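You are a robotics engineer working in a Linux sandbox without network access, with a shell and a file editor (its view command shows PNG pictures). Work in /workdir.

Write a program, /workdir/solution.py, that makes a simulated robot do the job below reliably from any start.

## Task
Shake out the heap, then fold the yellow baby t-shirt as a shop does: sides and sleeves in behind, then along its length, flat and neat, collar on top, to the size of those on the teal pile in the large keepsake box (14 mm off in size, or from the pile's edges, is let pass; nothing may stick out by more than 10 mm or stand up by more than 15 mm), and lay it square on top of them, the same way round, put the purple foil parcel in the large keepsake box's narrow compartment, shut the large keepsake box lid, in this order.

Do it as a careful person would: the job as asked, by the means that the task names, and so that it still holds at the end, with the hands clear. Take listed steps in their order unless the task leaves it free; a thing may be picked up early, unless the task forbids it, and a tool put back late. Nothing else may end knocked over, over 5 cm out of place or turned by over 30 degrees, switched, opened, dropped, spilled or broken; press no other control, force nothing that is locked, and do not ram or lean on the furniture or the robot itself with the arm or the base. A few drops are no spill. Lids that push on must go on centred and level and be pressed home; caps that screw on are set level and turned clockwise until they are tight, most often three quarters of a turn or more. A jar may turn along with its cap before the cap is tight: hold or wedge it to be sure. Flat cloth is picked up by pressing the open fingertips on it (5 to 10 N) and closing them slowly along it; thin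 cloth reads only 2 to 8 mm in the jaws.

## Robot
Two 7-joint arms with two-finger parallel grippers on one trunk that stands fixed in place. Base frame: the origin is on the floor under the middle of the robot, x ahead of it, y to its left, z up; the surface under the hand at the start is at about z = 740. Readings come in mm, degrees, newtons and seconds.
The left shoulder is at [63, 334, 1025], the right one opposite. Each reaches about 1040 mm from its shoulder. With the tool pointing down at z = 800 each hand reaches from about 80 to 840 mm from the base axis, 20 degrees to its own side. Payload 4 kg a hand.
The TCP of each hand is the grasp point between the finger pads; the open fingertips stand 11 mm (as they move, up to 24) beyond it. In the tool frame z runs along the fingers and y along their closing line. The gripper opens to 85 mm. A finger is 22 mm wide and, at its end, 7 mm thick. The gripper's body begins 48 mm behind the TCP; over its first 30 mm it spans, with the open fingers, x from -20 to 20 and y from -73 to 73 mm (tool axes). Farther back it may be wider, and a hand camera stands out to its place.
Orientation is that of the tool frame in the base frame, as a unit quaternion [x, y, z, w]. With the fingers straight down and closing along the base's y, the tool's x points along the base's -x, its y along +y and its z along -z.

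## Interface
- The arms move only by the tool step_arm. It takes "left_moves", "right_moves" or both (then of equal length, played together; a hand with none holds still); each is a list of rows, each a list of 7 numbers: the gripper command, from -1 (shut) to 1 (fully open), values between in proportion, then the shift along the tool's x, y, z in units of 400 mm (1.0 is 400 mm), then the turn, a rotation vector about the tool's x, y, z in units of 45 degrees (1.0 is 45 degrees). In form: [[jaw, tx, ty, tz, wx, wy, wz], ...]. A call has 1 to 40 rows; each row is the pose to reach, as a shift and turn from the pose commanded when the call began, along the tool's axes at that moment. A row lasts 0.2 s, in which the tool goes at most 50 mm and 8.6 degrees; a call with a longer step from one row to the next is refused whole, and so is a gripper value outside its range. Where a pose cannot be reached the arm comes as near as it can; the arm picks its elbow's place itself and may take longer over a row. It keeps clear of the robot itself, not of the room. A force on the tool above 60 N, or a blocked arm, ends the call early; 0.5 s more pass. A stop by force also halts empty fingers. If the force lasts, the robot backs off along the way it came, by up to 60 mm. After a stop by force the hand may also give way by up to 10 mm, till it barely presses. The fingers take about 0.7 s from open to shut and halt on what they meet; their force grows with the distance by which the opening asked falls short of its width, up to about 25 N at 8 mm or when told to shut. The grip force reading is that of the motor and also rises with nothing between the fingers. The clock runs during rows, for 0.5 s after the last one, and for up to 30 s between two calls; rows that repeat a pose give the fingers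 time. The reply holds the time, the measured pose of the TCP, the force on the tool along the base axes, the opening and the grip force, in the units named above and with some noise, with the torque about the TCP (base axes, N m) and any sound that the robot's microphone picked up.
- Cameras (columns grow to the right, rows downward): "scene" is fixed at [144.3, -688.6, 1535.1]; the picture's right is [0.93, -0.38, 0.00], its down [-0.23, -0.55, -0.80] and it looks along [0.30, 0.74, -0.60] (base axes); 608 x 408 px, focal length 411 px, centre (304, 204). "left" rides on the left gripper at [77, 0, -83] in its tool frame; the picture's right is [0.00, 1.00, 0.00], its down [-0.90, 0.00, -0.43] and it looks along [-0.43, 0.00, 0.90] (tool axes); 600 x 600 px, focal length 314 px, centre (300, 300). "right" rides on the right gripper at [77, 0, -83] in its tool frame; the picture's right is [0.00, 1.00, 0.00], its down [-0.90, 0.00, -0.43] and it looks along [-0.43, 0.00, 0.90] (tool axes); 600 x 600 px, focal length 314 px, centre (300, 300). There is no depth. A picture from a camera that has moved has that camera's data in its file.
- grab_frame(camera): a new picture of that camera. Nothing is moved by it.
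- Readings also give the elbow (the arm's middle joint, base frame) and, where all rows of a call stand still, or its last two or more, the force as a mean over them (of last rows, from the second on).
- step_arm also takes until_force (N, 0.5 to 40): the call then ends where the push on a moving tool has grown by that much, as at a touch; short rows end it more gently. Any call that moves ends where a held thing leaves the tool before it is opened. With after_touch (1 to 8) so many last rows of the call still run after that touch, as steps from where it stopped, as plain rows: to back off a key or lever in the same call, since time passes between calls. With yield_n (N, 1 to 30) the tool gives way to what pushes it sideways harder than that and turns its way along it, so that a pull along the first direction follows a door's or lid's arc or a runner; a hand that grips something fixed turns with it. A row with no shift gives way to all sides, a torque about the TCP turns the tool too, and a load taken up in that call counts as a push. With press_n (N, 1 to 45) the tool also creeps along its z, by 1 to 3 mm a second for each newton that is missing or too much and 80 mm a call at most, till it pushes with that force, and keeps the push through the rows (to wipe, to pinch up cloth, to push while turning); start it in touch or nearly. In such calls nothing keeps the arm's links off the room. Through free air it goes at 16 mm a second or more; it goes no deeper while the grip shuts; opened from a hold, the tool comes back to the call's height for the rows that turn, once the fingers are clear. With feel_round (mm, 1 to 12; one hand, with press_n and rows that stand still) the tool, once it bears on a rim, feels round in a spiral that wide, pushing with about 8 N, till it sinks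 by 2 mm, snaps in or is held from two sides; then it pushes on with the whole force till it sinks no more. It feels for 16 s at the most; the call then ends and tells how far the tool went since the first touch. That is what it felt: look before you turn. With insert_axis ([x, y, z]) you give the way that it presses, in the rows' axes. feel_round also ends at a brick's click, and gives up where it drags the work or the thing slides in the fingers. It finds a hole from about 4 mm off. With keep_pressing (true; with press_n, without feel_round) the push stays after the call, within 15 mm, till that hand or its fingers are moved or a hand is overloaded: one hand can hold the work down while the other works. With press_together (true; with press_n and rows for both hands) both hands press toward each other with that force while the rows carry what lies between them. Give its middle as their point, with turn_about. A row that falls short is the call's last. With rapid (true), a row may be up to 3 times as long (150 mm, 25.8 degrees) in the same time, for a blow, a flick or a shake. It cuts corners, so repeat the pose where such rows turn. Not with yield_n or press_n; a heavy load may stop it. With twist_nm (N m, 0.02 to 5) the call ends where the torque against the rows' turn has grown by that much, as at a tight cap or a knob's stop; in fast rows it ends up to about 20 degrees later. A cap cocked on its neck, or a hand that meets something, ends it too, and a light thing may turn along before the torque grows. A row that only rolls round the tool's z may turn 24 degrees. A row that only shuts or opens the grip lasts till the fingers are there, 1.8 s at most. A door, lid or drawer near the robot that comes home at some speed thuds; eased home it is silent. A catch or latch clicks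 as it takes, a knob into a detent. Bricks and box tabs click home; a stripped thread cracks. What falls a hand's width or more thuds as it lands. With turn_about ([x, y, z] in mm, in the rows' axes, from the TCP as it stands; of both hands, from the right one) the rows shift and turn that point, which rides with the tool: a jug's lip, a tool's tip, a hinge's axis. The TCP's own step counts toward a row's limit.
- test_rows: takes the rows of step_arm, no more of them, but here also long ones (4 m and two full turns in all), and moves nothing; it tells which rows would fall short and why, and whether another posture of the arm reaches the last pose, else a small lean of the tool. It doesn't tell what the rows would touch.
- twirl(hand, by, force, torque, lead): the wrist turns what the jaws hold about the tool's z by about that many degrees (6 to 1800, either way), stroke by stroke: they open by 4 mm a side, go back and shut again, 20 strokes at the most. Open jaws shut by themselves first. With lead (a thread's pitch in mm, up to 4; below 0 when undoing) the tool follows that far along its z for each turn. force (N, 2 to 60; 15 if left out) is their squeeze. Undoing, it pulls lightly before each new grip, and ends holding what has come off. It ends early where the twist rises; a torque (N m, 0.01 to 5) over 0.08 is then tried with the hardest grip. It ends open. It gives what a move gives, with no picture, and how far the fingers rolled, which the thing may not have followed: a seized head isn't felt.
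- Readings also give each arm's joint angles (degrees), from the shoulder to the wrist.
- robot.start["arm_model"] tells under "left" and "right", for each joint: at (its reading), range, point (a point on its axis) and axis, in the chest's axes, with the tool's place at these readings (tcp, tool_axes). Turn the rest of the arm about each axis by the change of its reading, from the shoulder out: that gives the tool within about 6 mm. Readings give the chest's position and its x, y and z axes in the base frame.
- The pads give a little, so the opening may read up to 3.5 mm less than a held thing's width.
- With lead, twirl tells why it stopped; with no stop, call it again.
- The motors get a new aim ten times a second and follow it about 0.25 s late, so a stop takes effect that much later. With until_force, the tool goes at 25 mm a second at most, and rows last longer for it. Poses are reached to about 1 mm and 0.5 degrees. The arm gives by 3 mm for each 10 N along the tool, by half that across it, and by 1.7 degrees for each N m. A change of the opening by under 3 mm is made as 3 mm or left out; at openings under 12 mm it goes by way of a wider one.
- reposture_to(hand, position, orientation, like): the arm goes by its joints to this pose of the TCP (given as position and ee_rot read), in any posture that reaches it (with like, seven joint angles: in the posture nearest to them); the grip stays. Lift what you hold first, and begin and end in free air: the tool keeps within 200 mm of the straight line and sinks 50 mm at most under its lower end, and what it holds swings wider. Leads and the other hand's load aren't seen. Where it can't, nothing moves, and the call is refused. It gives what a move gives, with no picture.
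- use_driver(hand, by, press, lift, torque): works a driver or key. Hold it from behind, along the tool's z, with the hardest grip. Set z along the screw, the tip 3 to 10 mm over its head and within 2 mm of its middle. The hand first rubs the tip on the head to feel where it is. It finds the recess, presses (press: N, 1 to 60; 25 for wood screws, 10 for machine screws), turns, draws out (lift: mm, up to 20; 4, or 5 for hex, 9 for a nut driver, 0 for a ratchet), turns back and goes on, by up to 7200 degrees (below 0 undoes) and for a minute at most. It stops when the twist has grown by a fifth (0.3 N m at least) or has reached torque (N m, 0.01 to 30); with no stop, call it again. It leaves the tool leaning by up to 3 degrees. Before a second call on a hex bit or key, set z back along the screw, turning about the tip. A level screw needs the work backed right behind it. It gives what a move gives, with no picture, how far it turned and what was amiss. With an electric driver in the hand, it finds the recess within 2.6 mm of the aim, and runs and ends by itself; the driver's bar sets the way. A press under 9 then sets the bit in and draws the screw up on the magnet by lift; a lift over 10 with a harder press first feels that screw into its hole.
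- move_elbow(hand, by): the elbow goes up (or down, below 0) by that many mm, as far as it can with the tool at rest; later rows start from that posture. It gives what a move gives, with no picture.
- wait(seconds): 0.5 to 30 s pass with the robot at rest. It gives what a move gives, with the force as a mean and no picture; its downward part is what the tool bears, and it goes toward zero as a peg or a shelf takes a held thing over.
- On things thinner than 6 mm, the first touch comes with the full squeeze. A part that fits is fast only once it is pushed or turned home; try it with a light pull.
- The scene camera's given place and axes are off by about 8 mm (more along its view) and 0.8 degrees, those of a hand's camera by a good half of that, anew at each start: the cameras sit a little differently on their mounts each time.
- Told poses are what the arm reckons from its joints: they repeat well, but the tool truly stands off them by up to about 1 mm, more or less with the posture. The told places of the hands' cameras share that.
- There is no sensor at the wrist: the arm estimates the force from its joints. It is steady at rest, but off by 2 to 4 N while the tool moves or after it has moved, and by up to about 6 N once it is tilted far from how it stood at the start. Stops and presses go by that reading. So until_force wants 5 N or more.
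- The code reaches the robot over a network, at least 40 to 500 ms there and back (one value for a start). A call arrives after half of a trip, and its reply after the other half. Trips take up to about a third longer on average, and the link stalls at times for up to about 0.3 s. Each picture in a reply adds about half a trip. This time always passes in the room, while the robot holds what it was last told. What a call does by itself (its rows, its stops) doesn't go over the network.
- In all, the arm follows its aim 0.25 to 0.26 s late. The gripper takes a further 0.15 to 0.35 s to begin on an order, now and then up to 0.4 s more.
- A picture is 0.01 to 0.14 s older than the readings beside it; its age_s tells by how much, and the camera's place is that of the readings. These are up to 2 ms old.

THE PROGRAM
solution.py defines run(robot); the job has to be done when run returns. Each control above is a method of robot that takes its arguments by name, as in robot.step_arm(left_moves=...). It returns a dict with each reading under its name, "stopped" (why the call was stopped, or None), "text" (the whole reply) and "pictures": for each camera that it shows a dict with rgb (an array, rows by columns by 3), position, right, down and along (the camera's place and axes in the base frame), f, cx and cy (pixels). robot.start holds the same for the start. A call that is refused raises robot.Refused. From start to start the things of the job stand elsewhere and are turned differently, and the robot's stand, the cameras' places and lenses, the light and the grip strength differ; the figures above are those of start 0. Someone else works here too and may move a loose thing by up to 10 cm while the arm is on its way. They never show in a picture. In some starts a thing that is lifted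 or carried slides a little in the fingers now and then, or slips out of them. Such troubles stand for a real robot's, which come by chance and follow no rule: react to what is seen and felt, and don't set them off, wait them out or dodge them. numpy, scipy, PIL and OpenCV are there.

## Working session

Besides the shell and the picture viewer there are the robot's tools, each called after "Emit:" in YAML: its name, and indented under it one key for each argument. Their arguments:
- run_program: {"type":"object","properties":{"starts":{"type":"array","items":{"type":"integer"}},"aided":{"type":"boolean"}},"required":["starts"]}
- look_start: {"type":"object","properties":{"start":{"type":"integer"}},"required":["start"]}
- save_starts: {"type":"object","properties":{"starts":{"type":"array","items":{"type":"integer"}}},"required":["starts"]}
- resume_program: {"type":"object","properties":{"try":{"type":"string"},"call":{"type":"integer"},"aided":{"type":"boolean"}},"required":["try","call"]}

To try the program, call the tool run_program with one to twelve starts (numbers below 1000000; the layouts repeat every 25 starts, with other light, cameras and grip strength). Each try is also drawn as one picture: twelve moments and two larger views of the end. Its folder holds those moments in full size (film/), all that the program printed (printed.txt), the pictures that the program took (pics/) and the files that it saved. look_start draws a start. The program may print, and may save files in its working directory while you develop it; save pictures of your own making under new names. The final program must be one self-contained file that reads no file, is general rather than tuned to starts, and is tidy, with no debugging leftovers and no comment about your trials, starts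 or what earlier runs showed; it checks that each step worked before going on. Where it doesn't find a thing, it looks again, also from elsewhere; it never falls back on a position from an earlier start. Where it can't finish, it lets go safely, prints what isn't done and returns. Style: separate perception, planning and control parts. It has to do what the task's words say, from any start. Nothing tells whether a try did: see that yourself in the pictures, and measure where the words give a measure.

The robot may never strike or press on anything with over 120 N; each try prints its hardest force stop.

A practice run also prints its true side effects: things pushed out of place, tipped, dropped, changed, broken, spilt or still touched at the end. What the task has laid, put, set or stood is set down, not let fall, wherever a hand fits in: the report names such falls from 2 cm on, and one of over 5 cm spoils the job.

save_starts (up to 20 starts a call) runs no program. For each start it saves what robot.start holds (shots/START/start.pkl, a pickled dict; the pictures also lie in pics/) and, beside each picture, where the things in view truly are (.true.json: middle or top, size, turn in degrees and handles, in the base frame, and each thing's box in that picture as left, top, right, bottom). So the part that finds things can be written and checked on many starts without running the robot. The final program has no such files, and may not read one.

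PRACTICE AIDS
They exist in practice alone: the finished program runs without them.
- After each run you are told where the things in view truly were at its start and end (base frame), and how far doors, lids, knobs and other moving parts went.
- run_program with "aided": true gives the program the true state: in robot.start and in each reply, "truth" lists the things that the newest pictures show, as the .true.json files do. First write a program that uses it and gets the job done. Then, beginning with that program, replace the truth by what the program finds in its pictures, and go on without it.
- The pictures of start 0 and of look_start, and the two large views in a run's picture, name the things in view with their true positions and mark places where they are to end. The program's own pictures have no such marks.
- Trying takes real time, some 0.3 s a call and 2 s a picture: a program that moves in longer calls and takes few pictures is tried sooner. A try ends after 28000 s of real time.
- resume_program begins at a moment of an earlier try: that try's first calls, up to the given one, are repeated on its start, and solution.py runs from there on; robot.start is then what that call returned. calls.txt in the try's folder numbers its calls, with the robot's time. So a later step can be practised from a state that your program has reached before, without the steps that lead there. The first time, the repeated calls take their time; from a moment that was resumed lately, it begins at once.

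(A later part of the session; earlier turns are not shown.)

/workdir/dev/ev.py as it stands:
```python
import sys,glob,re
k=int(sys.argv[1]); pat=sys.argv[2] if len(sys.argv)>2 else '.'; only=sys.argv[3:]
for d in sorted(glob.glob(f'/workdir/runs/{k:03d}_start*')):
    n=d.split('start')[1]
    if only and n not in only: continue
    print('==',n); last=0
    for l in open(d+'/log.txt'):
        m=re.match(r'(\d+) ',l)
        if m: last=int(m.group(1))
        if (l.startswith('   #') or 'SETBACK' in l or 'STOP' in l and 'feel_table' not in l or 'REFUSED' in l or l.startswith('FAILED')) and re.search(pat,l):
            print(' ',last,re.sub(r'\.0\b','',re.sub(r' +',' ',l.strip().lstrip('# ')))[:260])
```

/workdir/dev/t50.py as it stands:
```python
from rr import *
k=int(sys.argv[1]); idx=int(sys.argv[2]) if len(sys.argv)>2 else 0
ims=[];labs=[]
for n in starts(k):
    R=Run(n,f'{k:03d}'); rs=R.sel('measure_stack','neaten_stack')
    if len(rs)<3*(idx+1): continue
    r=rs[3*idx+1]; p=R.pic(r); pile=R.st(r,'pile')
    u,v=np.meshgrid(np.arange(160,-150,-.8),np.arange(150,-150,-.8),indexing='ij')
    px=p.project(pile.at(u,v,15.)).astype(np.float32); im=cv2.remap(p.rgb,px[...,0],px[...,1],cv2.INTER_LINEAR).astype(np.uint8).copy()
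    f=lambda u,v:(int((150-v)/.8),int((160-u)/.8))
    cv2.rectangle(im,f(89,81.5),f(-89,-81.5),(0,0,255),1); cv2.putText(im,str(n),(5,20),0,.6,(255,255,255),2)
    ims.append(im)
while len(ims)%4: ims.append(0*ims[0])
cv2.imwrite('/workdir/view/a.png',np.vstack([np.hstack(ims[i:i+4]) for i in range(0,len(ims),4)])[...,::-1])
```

Emit:
run_program:
  starts: [4200,4202,4205,4207,4208,4212,4214,4216,4218,4219,4223,4224]
  aided: true

```text
start 4200: the program ran to its end; ended at 712 s after 258 calls; force stops 0; side effects: none; picture: runs/034_start4200/film.png
truly, at the start (base frame, mm): yellow baby t-shirt middle [531.0, -338.0, 772.0], its own corners (two of the hem, then the upper outer ends) [[483.0, -292.0, 742.0], [507.0, -327.0, 742.0], [501.0, -426.0, 745.0], [613.0, -281.0, 741.0]], the middle of its top edge [594.0, -405.0, 749.0], 25% lying open; purple foil parcel middle [548.0, 708.0, 758.0], turned 36.0 degrees; large keepsake box's narrow compartment top [505.0, -117.0, 782.0], turned -94.0 degrees; large keepsake box lid middle [668.0, -27.0, 942.0], turned to 102.0 degrees (shut 0.0, open 102.0)
truly, at the end (base frame, mm): yellow baby t-shirt middle [615.0, 368.0, 748.0], its own corners (two of the hem, then the upper outer ends) [[566.0, 506.0, 742.0], [719.0, 543.0, 749.0], [467.0, 410.0, 746.0], [540.0, 215.0, 748.0]], the middle of its top edge [590.0, 231.0, 746.0], 55% lying open; purple foil parcel middle [548.0, 708.0, 758.0], turned 36.0 degrees; large keepsake box's narrow compartment top [505.0, -117.0, 782.0], turned -94.0 degrees; large keepsake box lid middle [668.0, -27.0, 942.0], turned to 102.0 degrees (shut 0.0, open 102.0); folded teal t-shirt middle [511.0, 16.0, 774.0], turned -94.0 degrees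; folded teal t-shirt middle [515.0, 12.0, 754.0], turned -94.0 degrees; large keepsake box middle [512.0, -16.0, 782.0], turned -94.0 degrees
truly, parts that move: large keepsake box lid turns from 0 (shut) to 102 (open) degrees: 102 at the start, 102 to 102 on the way, 102 at the end
stack ['size', 'shortfall', 'standing up', 'shape']
FAILED again Setback('the shirt could not be spread flat')

start 4202: the program ran to its end; ended at 659 s after 232 calls; force stops 0; side effects: none; picture: runs/034_start4202/film.png
truly, at the start (base frame, mm): yellow baby t-shirt middle [479.0, -527.0, 772.0], its own corners (two of the hem, then the upper outer ends) [[447.0, -468.0, 742.0], [459.0, -509.0, 742.0], [424.0, -602.0, 745.0], [574.0, -496.0, 741.0]], the middle of its top edge [519.0, -608.0, 749.0], 24% lying open; purple foil parcel middle [560.0, 490.0, 758.0], turned -177.0 degrees; large keepsake box's narrow compartment top [616.0, -281.0, 782.0], turned -85.0 degrees; large keepsake box lid middle [762.0, -165.0, 942.0], turned to 102.0 degrees (shut 0.0, open 102.0)
truly, at the end (base frame, mm): yellow baby t-shirt middle [566.0, 202.0, 744.0], its own corners (two of the hem, then the upper outer ends) [[731.0, 338.0, 753.0], [744.0, 89.0, 756.0], [488.0, 0.0, 742.0], [450.0, 364.0, 746.0]], the middle of its top edge [408.0, 197.0, 742.0], 97% lying open; purple foil parcel middle [560.0, 490.0, 758.0], turned -177.0 degrees; large keepsake box's narrow compartment top [616.0, -281.0, 782.0], turned -85.0 degrees; large keepsake box lid middle [762.0, -165.0, 942.0], turned to 102.0 degrees (shut 0.0, open 102.0)
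truly, parts that move: large keepsake box lid turns from 0 (shut) to 102 (open) degrees: 102 at the start, 102 to 102 on the way, 102 at the end
stack ['size', 'shortfall', 'standing up', 'shape']

start 4205: the program ran to its end; ended at 814 s after 293 calls; force stops 0; side effects: none; picture: runs/034_start4205/film.png
truly, at the start (base frame, mm): yellow baby t-shirt middle [561.0, -514.0, 772.0], its own corners (two of the hem, then the upper outer ends) [[551.0, -449.0, 742.0], [548.0, -491.0, 742.0], [484.0, -567.0, 745.0], [661.0, -517.0, 741.0]], the middle of its top edge [571.0, -605.0, 749.0], 25% lying open; purple foil parcel middle [465.0, 485.0, 758.0], turned 50.0 degrees; large keepsake box's narrow compartment top [577.0, -266.0, 782.0], turned -63.0 degrees; large keepsake box lid middle [669.0, -104.0, 942.0], turned to 102.0 degrees (shut 0.0, open 102.0); folded teal t-shirt middle [513.0, -149.0, 774.0], turned -62.0 degrees
truly, at the end (base frame, mm): yellow baby t-shirt middle [527.0, 246.0, 747.0], its own corners (two of the hem, then the upper outer ends) [[378.0, 363.0, 742.0], [399.0, 115.0, 752.0], [651.0, 78.0, 743.0], [553.0, 433.0, 742.0]], the middle of its top edge [497.0, 225.0, 757.0], 64% lying open; purple foil parcel middle [465.0, 485.0, 758.0], turned 50.0 degrees; large keepsake box's narrow compartment top [577.0, -266.0, 782.0], turned -63.0 degrees; large keepsake box lid middle [669.0, -104.0, 942.0], turned to 102.0 degrees (shut 0.0, open 102.0); folded teal t-shirt middle [513.0, -149.0, 774.0], turned -62.0 degrees; large keepsake box middle [531.0, -176.0, 782.0], turned -63.0 degrees; blue printed napkin middle [541.0, 752.0, 756.0], its own corners [[443.0, 678.0, 741.0], [445.0,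 771.0, 741.0], [608.0, 761.0, 740.0], [562.0, 672.0, 753.0]], 26% lying open
truly, parts that move: large keepsake box lid turns from 0 (shut) to 102 (open) degrees: 102 at the start, 102 to 102 on the way, 102 at the end
stack ['shortfall']
FAILED again Setback('the shirt could not be spread flat')

start 4207: the program ran to its end; ended at 671 s after 259 calls; force stops 1, the hardest at 60 N; side effects: none; picture: runs/034_start4207/film.png
truly, at the start (base frame, mm): yellow baby t-shirt middle [523.0, -474.0, 772.0], its own corners (two of the hem, then the upper outer ends) [[505.0, -410.0, 742.0], [507.0, -453.0, 742.0], [452.0, -536.0, 745.0], [622.0, -466.0, 741.0]], the middle of its top edge [543.0, -564.0, 749.0], 25% lying open; purple foil parcel middle [579.0, 473.0, 758.0], turned -36.0 degrees; large keepsake box's narrow compartment top [602.0, -278.0, 782.0], turned -78.0 degrees; large keepsake box lid middle [734.0, -146.0, 942.0], turned to 102.0 degrees (shut 0.0, open 102.0)
truly, at the end (base frame, mm): yellow baby t-shirt middle [620.0, 194.0, 744.0], its own corners (two of the hem, then the upper outer ends) [[781.0, 343.0, 749.0], [807.0, 87.0, 759.0], [538.0, 8.0, 749.0], [526.0, 382.0, 752.0]], the middle of its top edge [463.0, 176.0, 742.0], 99% lying open; purple foil parcel middle [579.0, 473.0, 758.0], turned -36.0 degrees; large keepsake box's narrow compartment top [602.0, -278.0, 782.0], turned -78.0 degrees; large keepsake box lid middle [734.0, -146.0, 942.0], turned to 102.0 degrees (shut 0.0, open 102.0)
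truly, parts that move: large keepsake box lid turns from 0 (shut) to 102 (open) degrees: 102 at the start, 102 to 102 on the way, 102 at the end
stack []

start 4208: the program ran to its end; ended at 524 s after 213 calls; force stops 0; side effects: none; picture: runs/034_start4208/film.png
truly, at the start (base frame, mm): yellow baby t-shirt middle [476.0, -741.0, 772.0], its own corners (two of the hem, then the upper outer ends) [[439.0, -686.0, 742.0], [455.0, -725.0, 742.0], [430.0, -822.0, 745.0], [568.0, -701.0, 741.0]], the middle of its top edge [525.0, -818.0, 749.0], 24% lying open; purple foil parcel middle [462.0, 224.0, 758.0], turned 38.0 degrees; large keepsake box's narrow compartment top [543.0, -525.0, 782.0], turned -76.0 degrees; large keepsake box lid middle [670.0, -388.0, 942.0], turned to 102.0 degrees (shut 0.0, open 102.0)
truly, at the end (base frame, mm): yellow baby t-shirt middle [453.0, -61.0, 744.0], its own corners (two of the hem, then the upper outer ends) [[600.0, 100.0, 745.0], [650.0, -141.0, 753.0], [440.0, -200.0, 741.0], [329.0, 113.0, 753.0]], the middle of its top edge [299.0, -97.0, 742.0], 96% lying open; purple foil parcel middle [462.0, 224.0, 758.0], turned 38.0 degrees; large keepsake box's narrow compartment top [543.0, -525.0, 782.0], turned -76.0 degrees; large keepsake box lid middle [670.0, -388.0, 942.0], turned to 102.0 degrees (shut 0.0, open 102.0); folded teal t-shirt middle [507.0, -397.0, 774.0], turned -75.0 degrees; large keepsake box middle [518.0, -427.0, 782.0], turned -76.0 degrees; folded teal t-shirt middle [512.0, -390.0, 754.0], turned -76.0 degrees
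truly, parts that move: large keepsake box lid turns from 0 (shut) to 102 (open) degrees: 102 at the start, 102 to 102 on the way, 102 at the end
stack []

start 4212: the program ran to its end; ended at 719 s after 275 calls; force stops 0; side effects: none; picture: runs/034_start4212/film.png
truly, at the start (base frame, mm): yellow baby t-shirt middle [621.0, -508.0, 772.0], its own corners (two of the hem, then the upper outer ends) [[594.0, -447.0, 742.0], [603.0, -489.0, 742.0], [561.0, -579.0, 745.0], [718.0, -484.0, 741.0]], the middle of its top edge [655.0, -593.0, 749.0], 25% lying open; purple foil parcel middle [630.0, 536.0, 758.0], turned 161.0 degrees; large keepsake box's narrow compartment top [667.0, -259.0, 782.0], turned -81.0 degrees; large keepsake box lid middle [804.0, -133.0, 942.0], turned to 102.0 degrees (shut 0.0, open 102.0)
truly, at the end (base frame, mm): yellow baby t-shirt middle [625.0, 266.0, 748.0], its own corners (two of the hem, then the upper outer ends) [[500.0, 425.0, 742.0], [460.0, 168.0, 750.0], [705.0, 59.0, 741.0], [719.0, 435.0, 749.0]], the middle of its top edge [610.0, 253.0, 742.0], 69% lying open; purple foil parcel middle [630.0, 536.0, 758.0], turned 161.0 degrees; large keepsake box's narrow compartment top [667.0, -258.0, 782.0], turned -81.0 degrees; large keepsake box lid middle [805.0, -133.0, 942.0], turned to 102.0 degrees (shut 0.0, open 102.0); folded teal t-shirt middle [643.0, -127.0, 774.0], turned -81.0 degrees; folded teal t-shirt middle [648.0, -121.0, 754.0], turned -81.0 degrees; large keepsake box middle [651.0, -158.0, 782.0], turned -81.0 degrees; blue printed napkin middle [641.0, 802.0, 756.0], its own corners [[543.0, 728.0, 741.0], [545.0, 821.0, 741.0], [708.0, 811.0, 740.0], [662.0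, 722.0, 753.0]], 26% lying open
truly, parts that move: large keepsake box lid turns from 0 (shut) to 102 (open) degrees: 102 at the start, 102 to 102 on the way, 102 at the end
stack []
FAILED again Setback('the shirt could not be spread flat')

start 4214: the program ran to its end; ended at 680 s after 251 calls; force stops 0; side effects: none; picture: runs/034_start4214/film.png
truly, at the start (base frame, mm): yellow baby t-shirt middle [399.0, -679.0, 772.0], its own corners (two of the hem, then the upper outer ends) [[377.0, -616.0, 742.0], [382.0, -659.0, 742.0], [332.0, -744.0, 745.0], [498.0, -666.0, 741.0]], the middle of its top edge [424.0, -767.0, 749.0], 24% lying open; purple foil parcel middle [423.0, 278.0, 758.0], turned 43.0 degrees; large keepsake box's narrow compartment top [415.0, -444.0, 782.0], turned -74.0 degrees; large keepsake box lid middle [538.0, -304.0, 942.0], turned to 102.0 degrees (shut 0.0, open 102.0); large keepsake box middle [387.0, -347.0, 782.0], turned -74.0 degrees; folded teal t-shirt middle [376.0, -317.0, 774.0], turned -74.0 degrees
truly, at the end (base frame, mm): yellow baby t-shirt middle [397.0, 18.0, 745.0], its own corners (two of the hem, then the upper outer ends) [[549.0, 175.0, 747.0], [589.0, -70.0, 748.0], [348.0, -180.0, 741.0], [274.0, 162.0, 742.0]], the middle of its top edge [237.0, -6.0, 742.0], 92% lying open; purple foil parcel middle [423.0, 278.0, 758.0], turned 43.0 degrees; large keepsake box's narrow compartment top [415.0, -444.0, 782.0], turned -74.0 degrees; large keepsake box lid middle [538.0, -304.0, 942.0], turned to 102.0 degrees (shut 0.0, open 102.0); folded teal t-shirt middle [376.0, -317.0, 774.0], turned -74.0 degrees; large keepsake box middle [387.0, -347.0, 782.0],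 turned -74.0 degrees; folded teal t-shirt middle [380.0, -311.0, 754.0], turned -74.0 degrees
truly, parts that move: large keepsake box lid turns from 0 (shut) to 102 (open) degrees: 102 at the start, 102 to 102 on the way, 102 at the end
stack ['overhang', 'shortfall', 'shape']

start 4216: the program ran to its end; ended at 681 s after 245 calls; force stops 0; side effects: none; picture: runs/034_start4216/film.png
truly, at the start (base frame, mm): yellow baby t-shirt middle [347.0, -197.0, 772.0], its own corners (two of the hem, then the upper outer ends) [[297.0, -154.0, 742.0], [322.0, -188.0, 742.0], [322.0, -287.0, 745.0], [425.0, -136.0, 741.0]], the middle of its top edge [413.0, -260.0, 749.0], 25% lying open; purple foil parcel middle [375.0, 815.0, 758.0], turned -73.0 degrees; large keepsake box's narrow compartment top [435.0, 45.0, 782.0], turned -88.0 degrees; large keepsake box lid middle [588.0, 151.0, 942.0], turned to 102.0 degrees (shut 0.0, open 102.0); folded teal t-shirt middle [428.0, 178.0, 774.0], turned -88.0 degrees; large keepsake box middle [432.0, 146.0, 782.0], turned -88.0 degrees; folded teal t-shirt middle [434.0, 179.0, 754.0], turned -89.0 degrees
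truly, at the end (base frame, mm): yellow baby t-shirt middle [240.0, 618.0, 767.0], its own corners (two of the hem, then the upper outer ends) [[309.0, 644.0, 747.0], [255.0, 626.0, 742.0], [213.0, 572.0, 744.0], [214.0, 679.0, 741.0]], the middle of its top edge [196.0, 624.0, 770.0], 23% lying open; purple foil parcel middle [375.0, 815.0, 758.0], turned -73.0 degrees; large keepsake box's narrow compartment top [435.0, 45.0, 782.0], turned -88.0 degrees; large keepsake box lid middle [588.0, 151.0, 942.0], turned to 102.0 degrees (shut 0.0, open 102.0); folded teal t-shirt middle [428.0, 178.0, 774.0], turned -88.0 degrees
truly, parts that move: large keepsake box lid turns from 0 (shut) to 102 (open) degrees: 102 at the start, 102 to 102 on the way, 102 at the end
FAILED stack_shirt Setback('the shirt could not be folded')
FAILED again Setback('the shirt could not be spread flat')

start 4218: the program ran to its end; ended at 675 s after 251 calls; force stops 0; side effects: none; picture: runs/034_start4218/film.png
truly, at the start (base frame, mm): yellow baby t-shirt middle [500.0, -492.0, 772.0], its own corners (two of the hem, then the upper outer ends) [[459.0, -440.0, 742.0], [478.0, -478.0, 742.0], [459.0, -576.0, 745.0], [589.0, -446.0, 741.0]], the middle of its top edge [554.0, -567.0, 749.0], 24% lying open; purple foil parcel middle [430.0, 560.0, 758.0], turned -156.0 degrees; large keepsake box's narrow compartment top [466.0, -255.0, 782.0], turned -102.0 degrees; large keepsake box lid middle [640.0, -187.0, 942.0], turned to 102.0 degrees (shut 0.0, open 102.0); folded teal t-shirt middle [490.0, -123.0, 774.0], turned -101.0 degrees; large keepsake box middle [487.0, -155.0, 782.0], turned -102.0 degrees
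truly, at the end (base frame, mm): yellow baby t-shirt middle [453.0, 262.0, 743.0], its own corners (two of the hem, then the upper outer ends) [[378.0, 456.0, 750.0], [625.0, 399.0, 749.0], [628.0, 139.0, 749.0], [232.0, 233.0, 747.0]], the middle of its top edge [411.0, 117.0, 742.0], 98% lying open; purple foil parcel middle [430.0, 560.0, 758.0], turned -156.0 degrees; large keepsake box's narrow compartment top [466.0, -255.0, 782.0], turned -102.0 degrees; large keepsake box lid middle [640.0, -187.0, 942.0], turned to 102.0 degrees (shut 0.0, open 102.0); large keepsake box middle [487.0, -155.0, 782.0], turned -102.0 degrees; folded teal t-shirt middle [490.0, -123.0, 774.0], turned -101.0 degrees
truly, parts that move: large keepsake box lid turns from 0 (shut) to 102 (open) degrees: 102 at the start, 102 to 102 on the way, 102 at the end
stack []

start 4219: the program ran to its end; ended at 694 s after 256 calls; force stops 0; side effects: none; picture: runs/034_start4219/film.png
truly, at the start (base frame, mm): yellow baby t-shirt middle [487.0, -445.0, 772.0], its own corners (two of the hem, then the upper outer ends) [[433.0, -406.0, 742.0], [461.0, -438.0, 742.0], [469.0, -537.0, 745.0], [560.0, -377.0, 741.0]], the middle of its top edge [558.0, -503.0, 749.0], 25% lying open; purple foil parcel middle [494.0, 595.0, 758.0], turned -172.0 degrees; large keepsake box's narrow compartment top [555.0, -176.0, 782.0], turned -74.0 degrees; large keepsake box lid middle [677.0, -35.0, 942.0], turned to 102.0 degrees (shut 0.0, open 102.0); large keepsake box middle [527.0, -78.0, 782.0], turned -74.0 degrees
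truly, at the end (base frame, mm): yellow baby t-shirt middle [519.0, 297.0, 744.0], its own corners (two of the hem, then the upper outer ends) [[680.0, 442.0, 748.0], [706.0, 207.0, 758.0], [462.0, 93.0, 745.0], [390.0, 425.0, 757.0]], the middle of its top edge [362.0, 276.0, 742.0], 96% lying open; purple foil parcel middle [494.0, 595.0, 758.0], turned -172.0 degrees; large keepsake box's narrow compartment top [555.0, -176.0, 782.0], turned -74.0 degrees; large keepsake box lid middle [677.0, -35.0, 942.0], turned to 102.0 degrees (shut 0.0, open 102.0)
truly, parts that move: large keepsake box lid turns from 0 (shut) to 102 (open) degrees: 102 at the start, 102 to 102 on the way, 102 at the end
stack ['size', 'overhang', 'shortfall', 'sticking out', 'standing up', 'shape']

start 4223: the program ran to its end; ended at 664 s after 243 calls; force stops 0; side effects: none; picture: runs/034_start4223/film.png
truly, at the start (base frame, mm): yellow baby t-shirt middle [465.0, -517.0, 772.0], its own corners (two of the hem, then the upper outer ends) [[441.0, -455.0, 742.0], [448.0, -497.0, 742.0], [400.0, -584.0, 745.0], [563.0, -499.0, 741.0]], the middle of its top edge [494.0, -604.0, 749.0], 25% lying open; purple foil parcel middle [586.0, 419.0, 758.0], turned -58.0 degrees; large keepsake box's narrow compartment top [636.0, -291.0, 782.0], turned -69.0 degrees; large keepsake box lid middle [744.0, -140.0, 942.0], turned to 102.0 degrees (shut 0.0, open 102.0)
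truly, at the end (base frame, mm): yellow baby t-shirt middle [569.0, 180.0, 744.0], its own corners (two of the hem, then the upper outer ends) [[713.0, 345.0, 750.0], [755.0, 102.0, 761.0], [526.0, -32.0, 745.0], [427.0, 318.0, 744.0]], the middle of its top edge [415.0, 146.0, 742.0], 97% lying open; purple foil parcel middle [686.0, 422.0, 758.0], turned -61.0 degrees; large keepsake box's narrow compartment top [636.0, -291.0, 782.0], turned -69.0 degrees; large keepsake box lid middle [744.0, -140.0, 942.0], turned to 102.0 degrees (shut 0.0, open 102.0)
truly, parts that move: large keepsake box lid turns from 0 (shut) to 102 (open) degrees: 102 at the start, 102 to 102 on the way, 102 at the end
stack []

start 4224: the program ran to its end; ended at 668 s after 262 calls; force stops 0; side effects: none; picture: runs/034_start4224/film.png
truly, at the start (base frame, mm): yellow baby t-shirt middle [495.0, -427.0, 772.0], its own corners (two of the hem, then the upper outer ends) [[461.0, -370.0, 742.0], [474.0, -410.0, 742.0], [443.0, -504.0, 745.0], [589.0, -393.0, 741.0]], the middle of its top edge [538.0, -508.0, 749.0], 24% lying open; purple foil parcel middle [445.0, 520.0, 758.0], turned 162.0 degrees; large keepsake box's narrow compartment top [519.0, -205.0, 782.0], turned -85.0 degrees; large keepsake box lid middle [666.0, -91.0, 942.0], turned to 102.0 degrees (shut 0.0, open 102.0)
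truly, at the end (base frame, mm): yellow baby t-shirt middle [405.0, 352.0, 766.0], its own corners (two of the hem, then the upper outer ends) [[346.0, 370.0, 745.0], [446.0, 417.0, 742.0], [491.0, 343.0, 741.0], [352.0, 377.0, 741.0]], the middle of its top edge [391.0, 310.0, 742.0], 25% lying open; purple foil parcel middle [445.0, 520.0, 758.0], turned 162.0 degrees; large keepsake box's narrow compartment top [519.0, -205.0, 782.0], turned -85.0 degrees; large keepsake box lid middle [666.0, -91.0, 942.0], turned to 102.0 degrees (shut 0.0, open 102.0); folded teal t-shirt middle [505.0, -72.0, 774.0], turned -85.0 degrees
truly, parts that move: large keepsake box lid turns from 0 (shut) to 102 (open) degrees: 102 at the start, 102 to 102 on the way, 102 at the end
stack ['sticking out']
FAILED again Setback('there is no free way for the hands')
```

```bash
cd /workdir/dev; python3 ev.py 034 "__init__ \('bounds|SETBACK|T (lift|stack)|STOP f|nearest_cloth|fold_onto_pile " | cut -c1-330; python3 t50.py 034 >/dev/null
```

```text
== 4200
  116 nearest_cloth (108, 50)
  116 nearest_cloth (102, -50)
  116 T lift corners [[-8, 294, 49], [76, 278, -32], [85, 429, -28], [-2, 433, 19]] own [[-6, 357, 43], [-8, 339, 57], [14, 395, -21], [-4, 366, 16]] neck [-13, 364, 59] top 66 teal [[2, -1]]
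  126 fold_onto_pile done
  133 __init__ ('bounds', [[-68, -80], [95, 82]], 'top', 39, 'level', 25.5, {'size': 15, 'overhang': 6, 'shortfall': 21, 'sticking out': 3, 'standing up': 19, 'shape': 9})
  133 T stack corners [[-65, -78, 13], [97, -55, 11], [90, 60, 12], [-65, 76, 13]] own [[68, -2, 17], [83, -13, 16], [-20, 31, 32], [25, 14, 15]] neck [71, 7, 25] top 43 teal [[2, -1]]
  139 __init__ ('bounds', [[-67, -80], [95, 82]], 'top', 39, 'level', 25.5, {'size': 16, 'overhang': 6, 'shortfall': 22, 'sticking out': 4, 'standing up': 19, 'shape': 9})
  139 T stack corners [[-65, -78, 13], [97, -55, 11], [90, 60, 12], [-65, 76, 13]] own [[68, -2, 17], [83, -13, 16], [-20, 31, 32], [25, 14, 15]] neck [71, 7, 25] top 43 teal [[2, -1]]
  163 SETBACK Setback('the cloth lies out of reach') ['spread_shirt', 'take_end', 'decide']
  208 SETBACK Setback('the cloth lies out of reach') ['spread_shirt', 'take_end', 'decide']
  234 SETBACK Setback('the cloth lies out of reach') ['spread_shirt', 'take_end', 'decide']
== 4202
  116 nearest_cloth (118, 50)
  116 nearest_cloth (118, -50)
  116 T lift corners [[-58, 295, 48], [24, 278, -38], [39, 429, -34], [-43, 429, 51]] own [[-40, 370, 62], [-46, 355, 63], [-21, 384, -25], [-38, 322, -5]] neck [-50, 356, 53] top 70 teal [[1, -2], [7, 2]]
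  124 fold_onto_pile done
  130 __init__ ('bounds', [[-44, -82], [87, 80]], 'top', 43.5, 'level', 30, {'size': 47, 'overhang': 0.5, 'shortfall': 45, 'sticking out': 8, 'standing up': 23.5, 'shape': 9})
  130 T stack corners [[-33, 77, 17], [-44, -72, 17], [76, -66, 11], [82, 61, 5]] own [[73, 3, 10], [73, -9, 13], [-23, 26, 29], [-7, -37, 27]] neck [75, -10, 16] top 43 teal [[1, -2], [7, 2]]
  136 __init__ ('bounds', [[-45, -83], [88, 80]], 'top', 43.5, 'level', 31.5, {'size': 45, 'overhang': 1.5, 'shortfall': 44, 'sticking out': 9, 'standing up': 23.5, 'shape': 9})
  136 T stack corners [[-33, 77, 17], [-44, -72, 17], [76, -66, 11], [82, 61, 5]] own [[73, 3, 10], [73, -9, 13], [-23, 26, 29], [-7, -37, 27]] neck [75, -10, 16] top 43 teal [[1, -2], [7, 2]]
== 4205
  109 nearest_cloth (102, 50)
  109 nearest_cloth (108, -50)
  109 T lift corners [[134, 396, -4], [107, 256, 59], [201, 241, -36], [213, 391, -24]] own [[116, 334, 65], [118, 289, 67], [154, 375, -30], [143, 286, -18]] neck [116, 323, 47] top 73 teal [[3, 0]]
  117 fold_onto_pile done
  123 __init__ ('bounds', [[-67, -73], [97, 89]], 'top', 39, 'level', 22.5, {'size': 14, 'overhang': 8, 'shortfall': 22, 'sticking out': 10, 'standing up': 19, 'shape': 0.7})
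  123 T stack corners [[-52, 85, 18], [-64, -67, 6], [92, -75, -1], [100, 63, 4]] own [[93, 4, 10], [94, -28, 11], [-18, 63, 20], [-21, -30, 9]] neck [90, 1, 13] top 39 teal [[3, 0]]
  131 __init__ ('bounds', [[-72, -73], [96, 90]], 'top', 31.5, 'level', 22.5, {'size': 10, 'overhang': 8.5, 'shortfall': 17, 'sticking out': 10, 'standing up': 11.5, 'shape': 0.7})
  131 T stack corners [[-54, 83, 15], [-65, -65, 1], [92, -75, -1], [100, 63, 4]] own [[92, 4, 11], [94, -28, 11], [-19, 66, 14], [-20, -31, 10]] neck [90, 1, 14] top 30 teal [[3, 0]]
  137 __init__ ('bounds', [[-72, -73], [97, 90]], 'top', 31.5, 'level', 22.5, {'size': 9, 'overhang': 8.5, 'shortfall': 17, 'sticking out': 10, 'standing up': 11.5, 'shape': 0.8})
  137 T stack corners [[-54, 83, 15], [-65, -65, 1], [92, -75, -1], [100, 63, 4]] own [[92, 4, 11], [94, -28, 11], [-19, 66, 14], [-20, -31, 10]] neck [90, 1, 14] top 30 teal [[3, 0]]
== 4207
  110 nearest_cloth (106, 50)
  110 nearest_cloth (114, -50)
  110 T lift corners [[98, 411, 6], [70, 268, 44], [151, 249, -24], [182, 389, -39]] own [[88, 343, 68], [81, 303, 68], [132, 378, -30], [124, 328, -23]] neck [80, 338, 50] top 76 teal [[3, -1], [10, 4]]
  118 fold_onto_pile done
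  124 __init__ ('bounds', [[-77, -90], [98, 74]], 'top', 37.5, 'level', 21, {'size': 3, 'overhang': 9, 'shortfall': 12, 'sticking out': 13, 'standing up': 17.5, 'shape': 1})
  124 T stack corners [[-69, 66, 23], [-55, -84, 16], [103, -57, 7], [83, 64, 7]] own [[88, 0, 10], [95, -27, 12], [-38, 46, 22], [-42, -3, 10]] neck [79, -5, 14] top 37 teal [[3, -1], [10, 4]]
  133 __init__ ('bounds', [[-78, -86], [99, 74]], 'top', 30, 'level', 19.5, {'size': 3, 'overhang': 10, 'shortfall': 11, 'sticking out': 8, 'standing up': 10.5, 'shape': 0.8})
  133 T stack corners [[-72, 68, 18], [-56, -81, 7], [104, -58, 4], [84, 65, 7]] own [[87, 0, 10], [95, -27, 12], [-38, 45, 15], [-42, -1, 8]] neck [79, -2, 14] top 30 teal [[3, -1], [10, 4]]
  139 __init__ ('bounds', [[-78, -86], [99, 75]], 'top', 30, 'level', 19.5, {'size': 2, 'overhang': 10, 'shortfall': 11, 'sticking out': 9, 'standing up': 10.5, 'shape': 0.8})
  139 T stack corners [[-72, 68, 18], [-56, -81, 7], [104, -58, 4], [84, 65, 7]] own [[87, 0, 10], [95, -27, 12], [-38, 45, 15], [-42, -1, 8]] neck [79, -2, 14] top 30 teal [[3, -1], [10, 4]]
== 4208
  118 nearest_cloth (110, 48)
  118 nearest_cloth (116, -48)
  118 T lift corners [[-7, 413, -3], [-20, 279, 8], [65, 265, -26], [68, 413, -28]] own [[-8, 354, 61], [-9, 342, 63], [-9, 364, -2], [7, 302, -15]] neck [-19, 341, 58] top 71 teal [[0, -1], [7, 5]]
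  126 fold_onto_pile done
  132 __init__ ('bounds', [[-72, -79], [92, 80]], 'top', 37.5, 'level', 25.5, {'size': 14, 'overhang': 3, 'shortfall': 17, 'sticking out': 13, 'standing up': 17.5, 'shape': 0.8})
  132 T stack corners [[-61, 80, 21], [-70, -79, 11], [86, -60, 8], [90, 58, 5]] own [[79, 5, 16], [77, -1, 10], [0, 18, 26], [-24, -46, 14]] neck [76, -5, 19] top 37 teal [[0, -1], [7, 5]]
  142 __init__ ('bounds', [[-77, -78], [91, 78]], 'top', 34.5, 'level', 24, {'size': 10, 'overhang': 2, 'shortfall': 12, 'sticking out': 8.8, 'standing up': 14.5, 'shape': 0.6})
  142 T stack corners [[-64, 79, 18], [-70, -79, 11], [86, -60, 8], [89, 59, 14]] own [[79, 5, 15], [77, -1, 10], [0, 18, 16], [-24, -45, 11]] neck [76, -5, 17] top 31 teal [[0, -1], [7, 5]]
  151 __init__ ('bounds', [[-76, -78], [91, 79]], 'top', 31.5, 'level', 22.5, {'size': 11, 'overhang': 2, 'shortfall': 13, 'sticking out': 10, 'standing up': 11.5, 'shape': 0.7})
  151 T stack corners [[-65, 79, 15], [-71, -78, 10], [86, -60, 7], [89, 59, 14]] own [[79, 5, 15], [77, -1, 9], [-1, 18, 20], [-24, -45, 10]] neck [75, -5, 17] top 31 teal [[0, -1], [7, 5]]
  157 __init__ ('bounds', [[-77, -79], [92, 78]], 'top', 30, 'level', 19.5, {'size': 9, 'overhang': 3, 'shortfall': 12, 'sticking out': 8.1, 'standing up': 10.5, 'shape': 0.7})
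  157 T stack corners [[-65, 79, 15], [-71, -78, 10], [86, -60, 7], [89, 59, 14]] own [[79, 5, 15], [77, -1, 9], [-1, 18, 20], [-24, -45, 10]] neck [75, -5, 17] top 31 teal [[0, -1], [7, 5]]
== 4212
  108 nearest_cloth (110, 50)
  108 nearest_cloth (116, -50)
  108 T lift corners [[-6, 433, 2], [-14, 288, 54], [71, 282, -30], [81, 434, -35]] own [[-6, 371, 59], [-10, 333, 54], [15, 391, -34], [15, 320, -11]] neck [-11, 365, 57] top 73 teal [[2, 1], [7, 6]]
  118 fold_onto_pile done
  124 __init__ ('bounds', [[-77, -79], [89, 77]], 'top', 37.5, 'level', 22.5, {'size': 12, 'overhang': 0, 'shortfall': 12, 'sticking out': 4, 'standing up': 17.5, 'shape': 0.5})
  124 T stack corners [[-75, 72, 22], [-73, -74, 14], [89, -68, 12], [80, 63, 18]] own [[76, 8, 12], [79, -27, 21], [-32, 31, 16], [-29, -39, 9]] neck [69, -3, 18] top 37 teal [[2, 1], [7, 6]]
  133 __init__ ('bounds', [[-83, -81], [89, 76]], 'top', 31.5, 'level', 21, {'size': 6, 'overhang': 0, 'shortfall': 6, 'sticking out': 5, 'standing up': 11.5, 'shape': 0.6})
  133 T stack corners [[-80, 69, 20], [-76, -73, 7], [89, -68, 12], [79, 64, 18]] own [[76, 8, 12], [79, -28, 21], [-30, 33, 16], [-28, -37, 9]] neck [70, -2, 17] top 31 teal [[2, 1], [7, 6]]
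  139 __init__ ('bounds', [[-83, -81], [89, 75]], 'top', 31.5, 'level', 21, {'size': 7, 'overhang': 0, 'shortfall': 6.5, 'sticking out': 5, 'standing up': 11.5, 'shape': 0.6})
  139 T stack corners [[-80, 69, 20], [-76, -73, 7], [89, -68, 12], [79, 64, 18]] own [[76, 8, 12], [79, -28, 21], [-30, 33, 16], [-28, -37, 9]] neck [70, -2, 17] top 31 teal [[2, 1], [7, 6]]
  251 SETBACK Setback('the cloth lies out of reach') ['spread_shirt', 'take_end', 'decide']
== 4214
  111 nearest_cloth (100, 50)
  111 nearest_cloth (98, -50)
  111 T lift corners [[75, 381, -2], [69, 240, 11], [150, 237, -23], [154, 387, -36]] own [[62, 336, 64], [74, 302, 57], [88, 329, -19], [86, 269, -17]] neck [58, 315, 47] top 70 teal [[1, -2]]
  119 fold_onto_pile done
  125 __init__ ('bounds', [[-45, -80], [119, 77]], 'top', 42, 'level', 28.5, {'size': 14, 'overhang': 30, 'shortfall': 44, 'sticking out': 12, 'standing up': 22, 'shape': 1.2})
  125 T stack corners [[-40, 68, 15], [-44, -73, 11], [101, -61, 12], [114, 37, 18]] own [[98, 10, 35], [109, -20, 14], [-11, 21, 21], [-9, -44, 17]] neck [69, 0, 30] top 42 teal [[1, -2]]
  134 __init__ ('bounds', [[-51, -80], [115, 76]], 'top', 33, 'level', 25.5, {'size': 12, 'overhang': 26, 'shortfall': 38, 'sticking out': 9.2, 'standing up': 13, 'shape': 9})
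  134 T stack corners [[-38, 73, 10], [-47, -74, 9], [106, -61, -8], [112, 43, 4]] own [[111, 9, 17], [111, -19, -5], [-13, 23, 17], [-11, -45, 13]] neck [88, -1, 12] top 32 teal [[1, -2]]
  140 __init__ ('bounds', [[-51, -80], [115, 75]], 'top', 31.5, 'level', 24, {'size': 12, 'overhang': 26, 'shortfall': 38, 'sticking out': 9, 'standing up': 11.5, 'shape': 9})
  140 T stack corners [[-38, 73, 10], [-47, -74, 9], [106, -61, -8], [112, 43, 4]] own [[111, 9, 17], [111, -19, -5], [-13, 23, 17], [-11, -45, 13]] neck [88, -1, 12] top 32 teal [[1, -2]]
  170 SETBACK Setback('a move ended early: out of reach') ['spread_shirt', 'new', 'lay_by_shoulders', 'lay_by_edge', 'shake_and_lay', 'carry_cloth', 'carry', 'follow', 'play']
  212 SETBACK Setback('a move ended early: out of reach') ['spread_shirt', 'new', 'lay_by_hem', 'lay_by_edge', 'shake_and_lay', 'carry_cloth', 'carry', 'follow', 'play']
== 4216
  131 T lift corners [[-146, 382, -42], [-144, 288, -42], [206, 293, -37], [200, 415, -41]] own [[187, 358, -25], [186, 354, -36], [-20, 353, -35], [-21, 287, -21]] neck [-135, 335, -42] top -15 teal [[1, 0], [7, 1]]
  131 fold_onto_pile raised a move was refused: row 4 steps farther than a row can; nothing moved
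  131 SETBACK Setback('a move was refused: row 4 steps farther than a row can; nothing moved') ['stack_shirt', 'new', 'fold_onto_pile', '_gs', 'gather_shoulders', 'scoop', 'play']
  141 T stack corners [[-138, 383, -42], [-130, 289, -42], [56, 267, -31], [36, 416, -15]] own [[-100, 332, -40], [-80, 309, -32], [-9, 358, -36], [-12, 292, -22]] neck [-124, 336, -42] top -6 teal [[1, 0], [7, 1]]
  141 SETBACK Setback('the shirt is not on the pile') ['take_shirt_back', 'pinch_in_box', '_ms', 'measure_stack', 'new', '__init__']
  154 T stack corners [[-138, 383, -42], [-130, 288, -42], [56, 267, -31], [35, 416, -15]] own [[-101, 331, -40], [-80, 309, -32], [-10, 358, -36], [-12, 292, -22]] neck [-124, 336, -42] top -6 teal [[1, 0], [7, 0]]
  154 SETBACK Setback('the shirt is not on the pile') ['take_shirt_back', 'pinch_in_box', '_ms', 'measure_stack', 'new', '__init__']
  196 SETBACK Setback('there is no free way for the hands') ['spread_shirt', 'new', 'lay_by_shoulders', 'lay_by_edge', 'shake_and_lay', 'carry_cloth', 'carry']
  205 SETBACK Setback('there is no free way for the hands') ['spread_shirt', 'new', 'lay_by_shoulders', 'lay_by_edge', 'shake_and_lay', 'carry_cloth', 'carry']
  216 SETBACK Setback('a move ended early: out of reach') ['spread_shirt', 'new', 'lay_by_shoulders', 'lay_by_edge', 'shake_and_lay', 'shake', 'play']
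  232 SETBACK Setback('a move ended early: out of reach') ['spread_shirt', 'take_end', 'take_cloth', 'travel', 'play']
  239 SETBACK Setback('the cloth lies out of reach') ['spread_shirt', 'take_end', 'decide']
== 4218
  116 nearest_cloth (106, 50)
  116 nearest_cloth (122, -50)
  116 T lift corners [[-181, 418, 14], [-140, 291, 48], [-56, 302, -35], [-91, 446, -35]] own [[-155, 356, 59], [-150, 345, 64], [-137, 387, -33], [-121, 318, -22]] neck [-163, 350, 50] top 66 teal [[2, -1], [8, -10]]
  125 fold_onto_pile done
  131 __init__ ('bounds', [[-75, -79], [88, 84]], 'top', 36, 'level', 22.5, {'size': 15, 'overhang': 2.5, 'shortfall': 14, 'sticking out': 7, 'standing up': 16, 'shape': 0.7})
  131 T stack corners [[-72, -75, 7], [86, -59, 9], [86, 64, 9], [-72, 76, 17]] own [[73, 11, 23], [82, -6, 18], [-29, 30, 13], [-22, -41, 10]] neck [75, 3, 28] top 36 teal [[2, -1], [8, -10]]
  139 __init__ ('bounds', [[-78, -78], [88, 81]], 'top', 30, 'level', 22.5, {'size': 12, 'overhang': -0.5, 'shortfall': 11, 'sticking out': 5, 'standing up': 10, 'shape': 0.6})
  139 T stack corners [[-73, -75, 8], [86, -59, 9], [86, 64, 9], [-77, 75, 10]] own [[73, 11, 22], [82, -6, 17], [-27, 30, 13], [-21, -41, 10]] neck [76, 4, 27] top 31 teal [[2, -1], [8, -10]]
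  145 __init__ ('bounds', [[-78, -78], [87, 81]], 'top', 28.5, 'level', 21, {'size': 13, 'overhang': -0.5, 'shortfall': 11, 'sticking out': 4, 'standing up': 8.5, 'shape': 0.6})
  145 T stack corners [[-73, -75, 8], [86, -59, 9], [86, 64, 9], [-77, 75, 10]] own [[73, 11, 22], [82, -6, 17], [-27, 30, 13], [-21, -41, 10]] neck [76, 4, 27] top 31 teal [[2, -1], [8, -10]]
== 4219
  110 nearest_cloth (114, 50)
  110 nearest_cloth (114, -50)
  110 T lift corners [[70, 413, 46], [40, 265, 70], [127, 254, -35], [156, 392, -30]] own [[55, 339, 65], [50, 315, 71], [87, 374, -27], [75, 297, -10]] neck [54, 342, 52] top 78 teal [[3, -1], [9, 4]]
  118 fold_onto_pile done
  124 __init__ ('bounds', [[-37, -85], [104, 84]], 'top', 43.5, 'level', 33, {'size': 37, 'overhang': 15, 'shortfall': 52, 'sticking out': 13, 'standing up': 23.5, 'shape': 9})
  124 T stack corners [[-17, 76, 23], [-36, -78, 22], [114, -53, 4], [93, 59, 5]] own [[80, -1, 15], [91, -16, 17], [-14, 38, 33], [4, -34, 24]] neck [82, 3, 22] top 42 teal [[3, -1], [9, 4]]
  130 __init__ ('bounds', [[-38, -85], [103, 84]], 'top', 42, 'level', 33, {'size': 37, 'overhang': 14, 'shortfall': 51, 'sticking out': 14, 'standing up': 22, 'shape': 9})
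  130 T stack corners [[-17, 76, 23], [-36, -78, 22], [114, -53, 4], [93, 59, 5]] own [[80, -1, 15], [91, -16, 17], [-14, 38, 33], [4, -34, 24]] neck [82, 3, 22] top 42 teal [[3, -1], [9, 4]]
  166 SETBACK Setback('the shirt slipped from a hand') ['spread_shirt', 'new', 'lay_by_ends', 'shake_and_lay', 'carry_cloth']
  200 SETBACK Setback('the cloth lies out of reach') ['spread_shirt', 'take_end', 'decide']
== 4223
  112 nearest_cloth (114, 47)
  112 nearest_cloth (118, -47)
  112 T lift corners [[85, 387, 53], [38, 262, 48], [107, 220, -35], [163, 358, -39]] own [[64, 322, 68], [63, 297, 41], [102, 359, -29], [69, 265, -21]] neck [61, 333, 53] top 68 teal [[-1, 0], [5, 4]]
  121 fold_onto_pile done
  127 __init__ ('bounds', [[-67, -83], [92, 73]], 'top', 36, 'level', 22.5, {'size': 19, 'overhang': 3, 'shortfall': 22, 'sticking out': 6, 'standing up': 16, 'shape': 0.9})
  127 T stack corners [[-74, 69, 5], [-72, -81, 13], [78, -60, 15], [76, 61, 2]] own [[77, 2, 14], [50, -20, 12], [-34, 50, 21], [-23, -56, 14]] neck [77, 12, 15] top 36 teal [[-1, 0], [5, 4]]
  135 __init__ ('bounds', [[-79, -83], [93, 72]], 'top', 30, 'level', 21, {'size': 8, 'overhang': 4, 'shortfall': 10, 'sticking out': 6, 'standing up': 10, 'shape': 0.9})
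  135 T stack corners [[-75, 70, 4], [-74, -81, 18], [79, -60, 14], [76, 61, 2]] own [[78, 1, 13], [50, -20, 12], [-34, 51, 18], [-23, -57, 10]] neck [77, 12, 14] top 31 teal [[-1, 0], [5, 4]]
  141 __init__ ('bounds', [[-77, -84], [93, 72]], 'top', 30, 'level', 22.5, {'size': 8, 'overhang': 4, 'shortfall': 12, 'sticking out': 7, 'standing up': 10, 'shape': 0.9})
  141 T stack corners [[-75, 70, 4], [-74, -81, 18], [79, -60, 14], [76, 61, 2]] own [[78, 1, 13], [50, -20, 12], [-34, 51, 18], [-23, -57, 10]] neck [77, 12, 14] top 31 teal [[-1, 0], [5, 4]]
== 4224
  135 nearest_cloth (100, 50)
  135 nearest_cloth (110, -50)
  135 T lift corners [[-85, 264, 62], [-15, 240, -35], [11, 396, -38], [-83, 401, 18]] own [[-71, 342, 62], [-81, 322, 69], [-47, 365, -34], [-62, 287, -11]] neck [-73, 346, 48] top 72 teal [[2, -2], [8, 1]]
  143 fold_onto_pile done
  149 __init__ ('bounds', [[-85, -86], [85, 76]], 'top', 37.5, 'level', 22.5, {'size': 8, 'overhang': 4.5, 'shortfall': 5.5, 'sticking out': 13, 'standing up': 17.5, 'shape': 0.9})
  149 T stack corners [[-79, 73, 12], [-66, -85, 21], [87, -61, 5], [74, 63, 15]] own [[68, 10, 14], [76, -8, 16], [-40, 37, 23], [-34, -32, 9]] neck [62, 13, 25] top 40 teal [[2, -2], [8, 1]]
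  158 __init__ ('bounds', [[-86, -85], [85, 77]], 'top', 28.5, 'level', 21, {'size': 7, 'overhang': 3.5, 'shortfall': 4.5, 'sticking out': 11.8, 'standing up': 8.5, 'shape': 0.8})
  158 T stack corners [[-82, 70, 3], [-63, -87, 5], [88, -61, 4], [75, 65, 14]] own [[68, 11, 13], [76, -7, 16], [-39, 39, 18], [-35, -32, 9]] neck [67, 15, 19] top 38 teal [[2, -2], [8, 1]]
  164 __init__ ('bounds', [[-87, -85], [85, 77]], 'top', 27, 'level', 21, {'size': 6, 'overhang': 3.5, 'shortfall': 4.5, 'sticking out': 13, 'standing up': 7, 'shape': 0.8})
  164 T stack corners [[-82, 70, 3], [-63, -87, 5], [88, -61, 4], [75, 65, 14]] own [[68, 11, 13], [76, -7, 16], [-39, 39, 18], [-35, -32, 9]] neck [67, 15, 19] top 38 teal [[2, -2], [8, 1]]
  256 SETBACK Setback('a move ended early: out of reach') ['spread_shirt', 'new', 'lay_by_shoulders', 'lay_by_edge', 'shake_and_lay', 'carry_cloth', 'carry', 'follow', 'play']
```

View /workdir/dev/view/a.png

```text
The path /workdir/dev/view/a.png does not exist. Please provide a valid path.
```

```bash
cd /workdir/dev; cat t50.py; python3 t50.py 034; ls -la view/ ../view 2>/dev/null | head
```

```text
from rr import *
k=int(sys.argv[1]); idx=int(sys.argv[2]) if len(sys.argv)>2 else 0
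ims=[];labs=[]
for n in starts(k):
    R=Run(n,f'{k:03d}'); rs=R.sel('measure_stack','neaten_stack')
    if len(rs)<3*(idx+1): continue
    r=rs[3*idx+1]; p=R.pic(r); pile=R.st(r,'pile')
    u,v=np.meshgrid(np.arange(160,-150,-.8),np.arange(150,-150,-.8),indexing='ij')
    px=p.project(pile.at(u,v,15.)).astype(np.float32); im=cv2.remap(p.rgb,px[...,0],px[...,1],cv2.INTER_LINEAR).astype(np.uint8).copy()
    f=lambda u,v:(int((150-v)/.8),int((160-u)/.8))
    cv2.rectangle(im,f(89,81.5),f(-89,-81.5),(0,0,255),1); cv2.putText(im,str(n),(5,20),0,.6,(255,255,255),2)
    ims.append(im)
while len(ims)%4: ims.append(0*ims[0])
cv2.imwrite('/workdir/view/a.png',np.vstack([np.hstack(ims[i:i+4]) for i in range(0,len(ims),4)])[...,::-1])
../view:
total 6480
drwxr-xr-x  2 agent agent    4096 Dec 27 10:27 .
drwxr-xr-x 10 agent agent    4096 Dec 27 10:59 ..
-rw-r--r--  1 agent agent 2221619 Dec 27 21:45 a.png
-rw-r--r--  1 agent agent 2048351 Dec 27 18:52 b.png
-rw-r--r--  1 agent agent 2300438 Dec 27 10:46 c.png
-rw-r--r--  1 agent agent     293 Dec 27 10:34 mount1000.pkl
-rw-r--r--  1 agent agent     293 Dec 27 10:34 mount1001.pkl
-rw-r--r--  1 agent agent     293 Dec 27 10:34 mount1002.pkl
```

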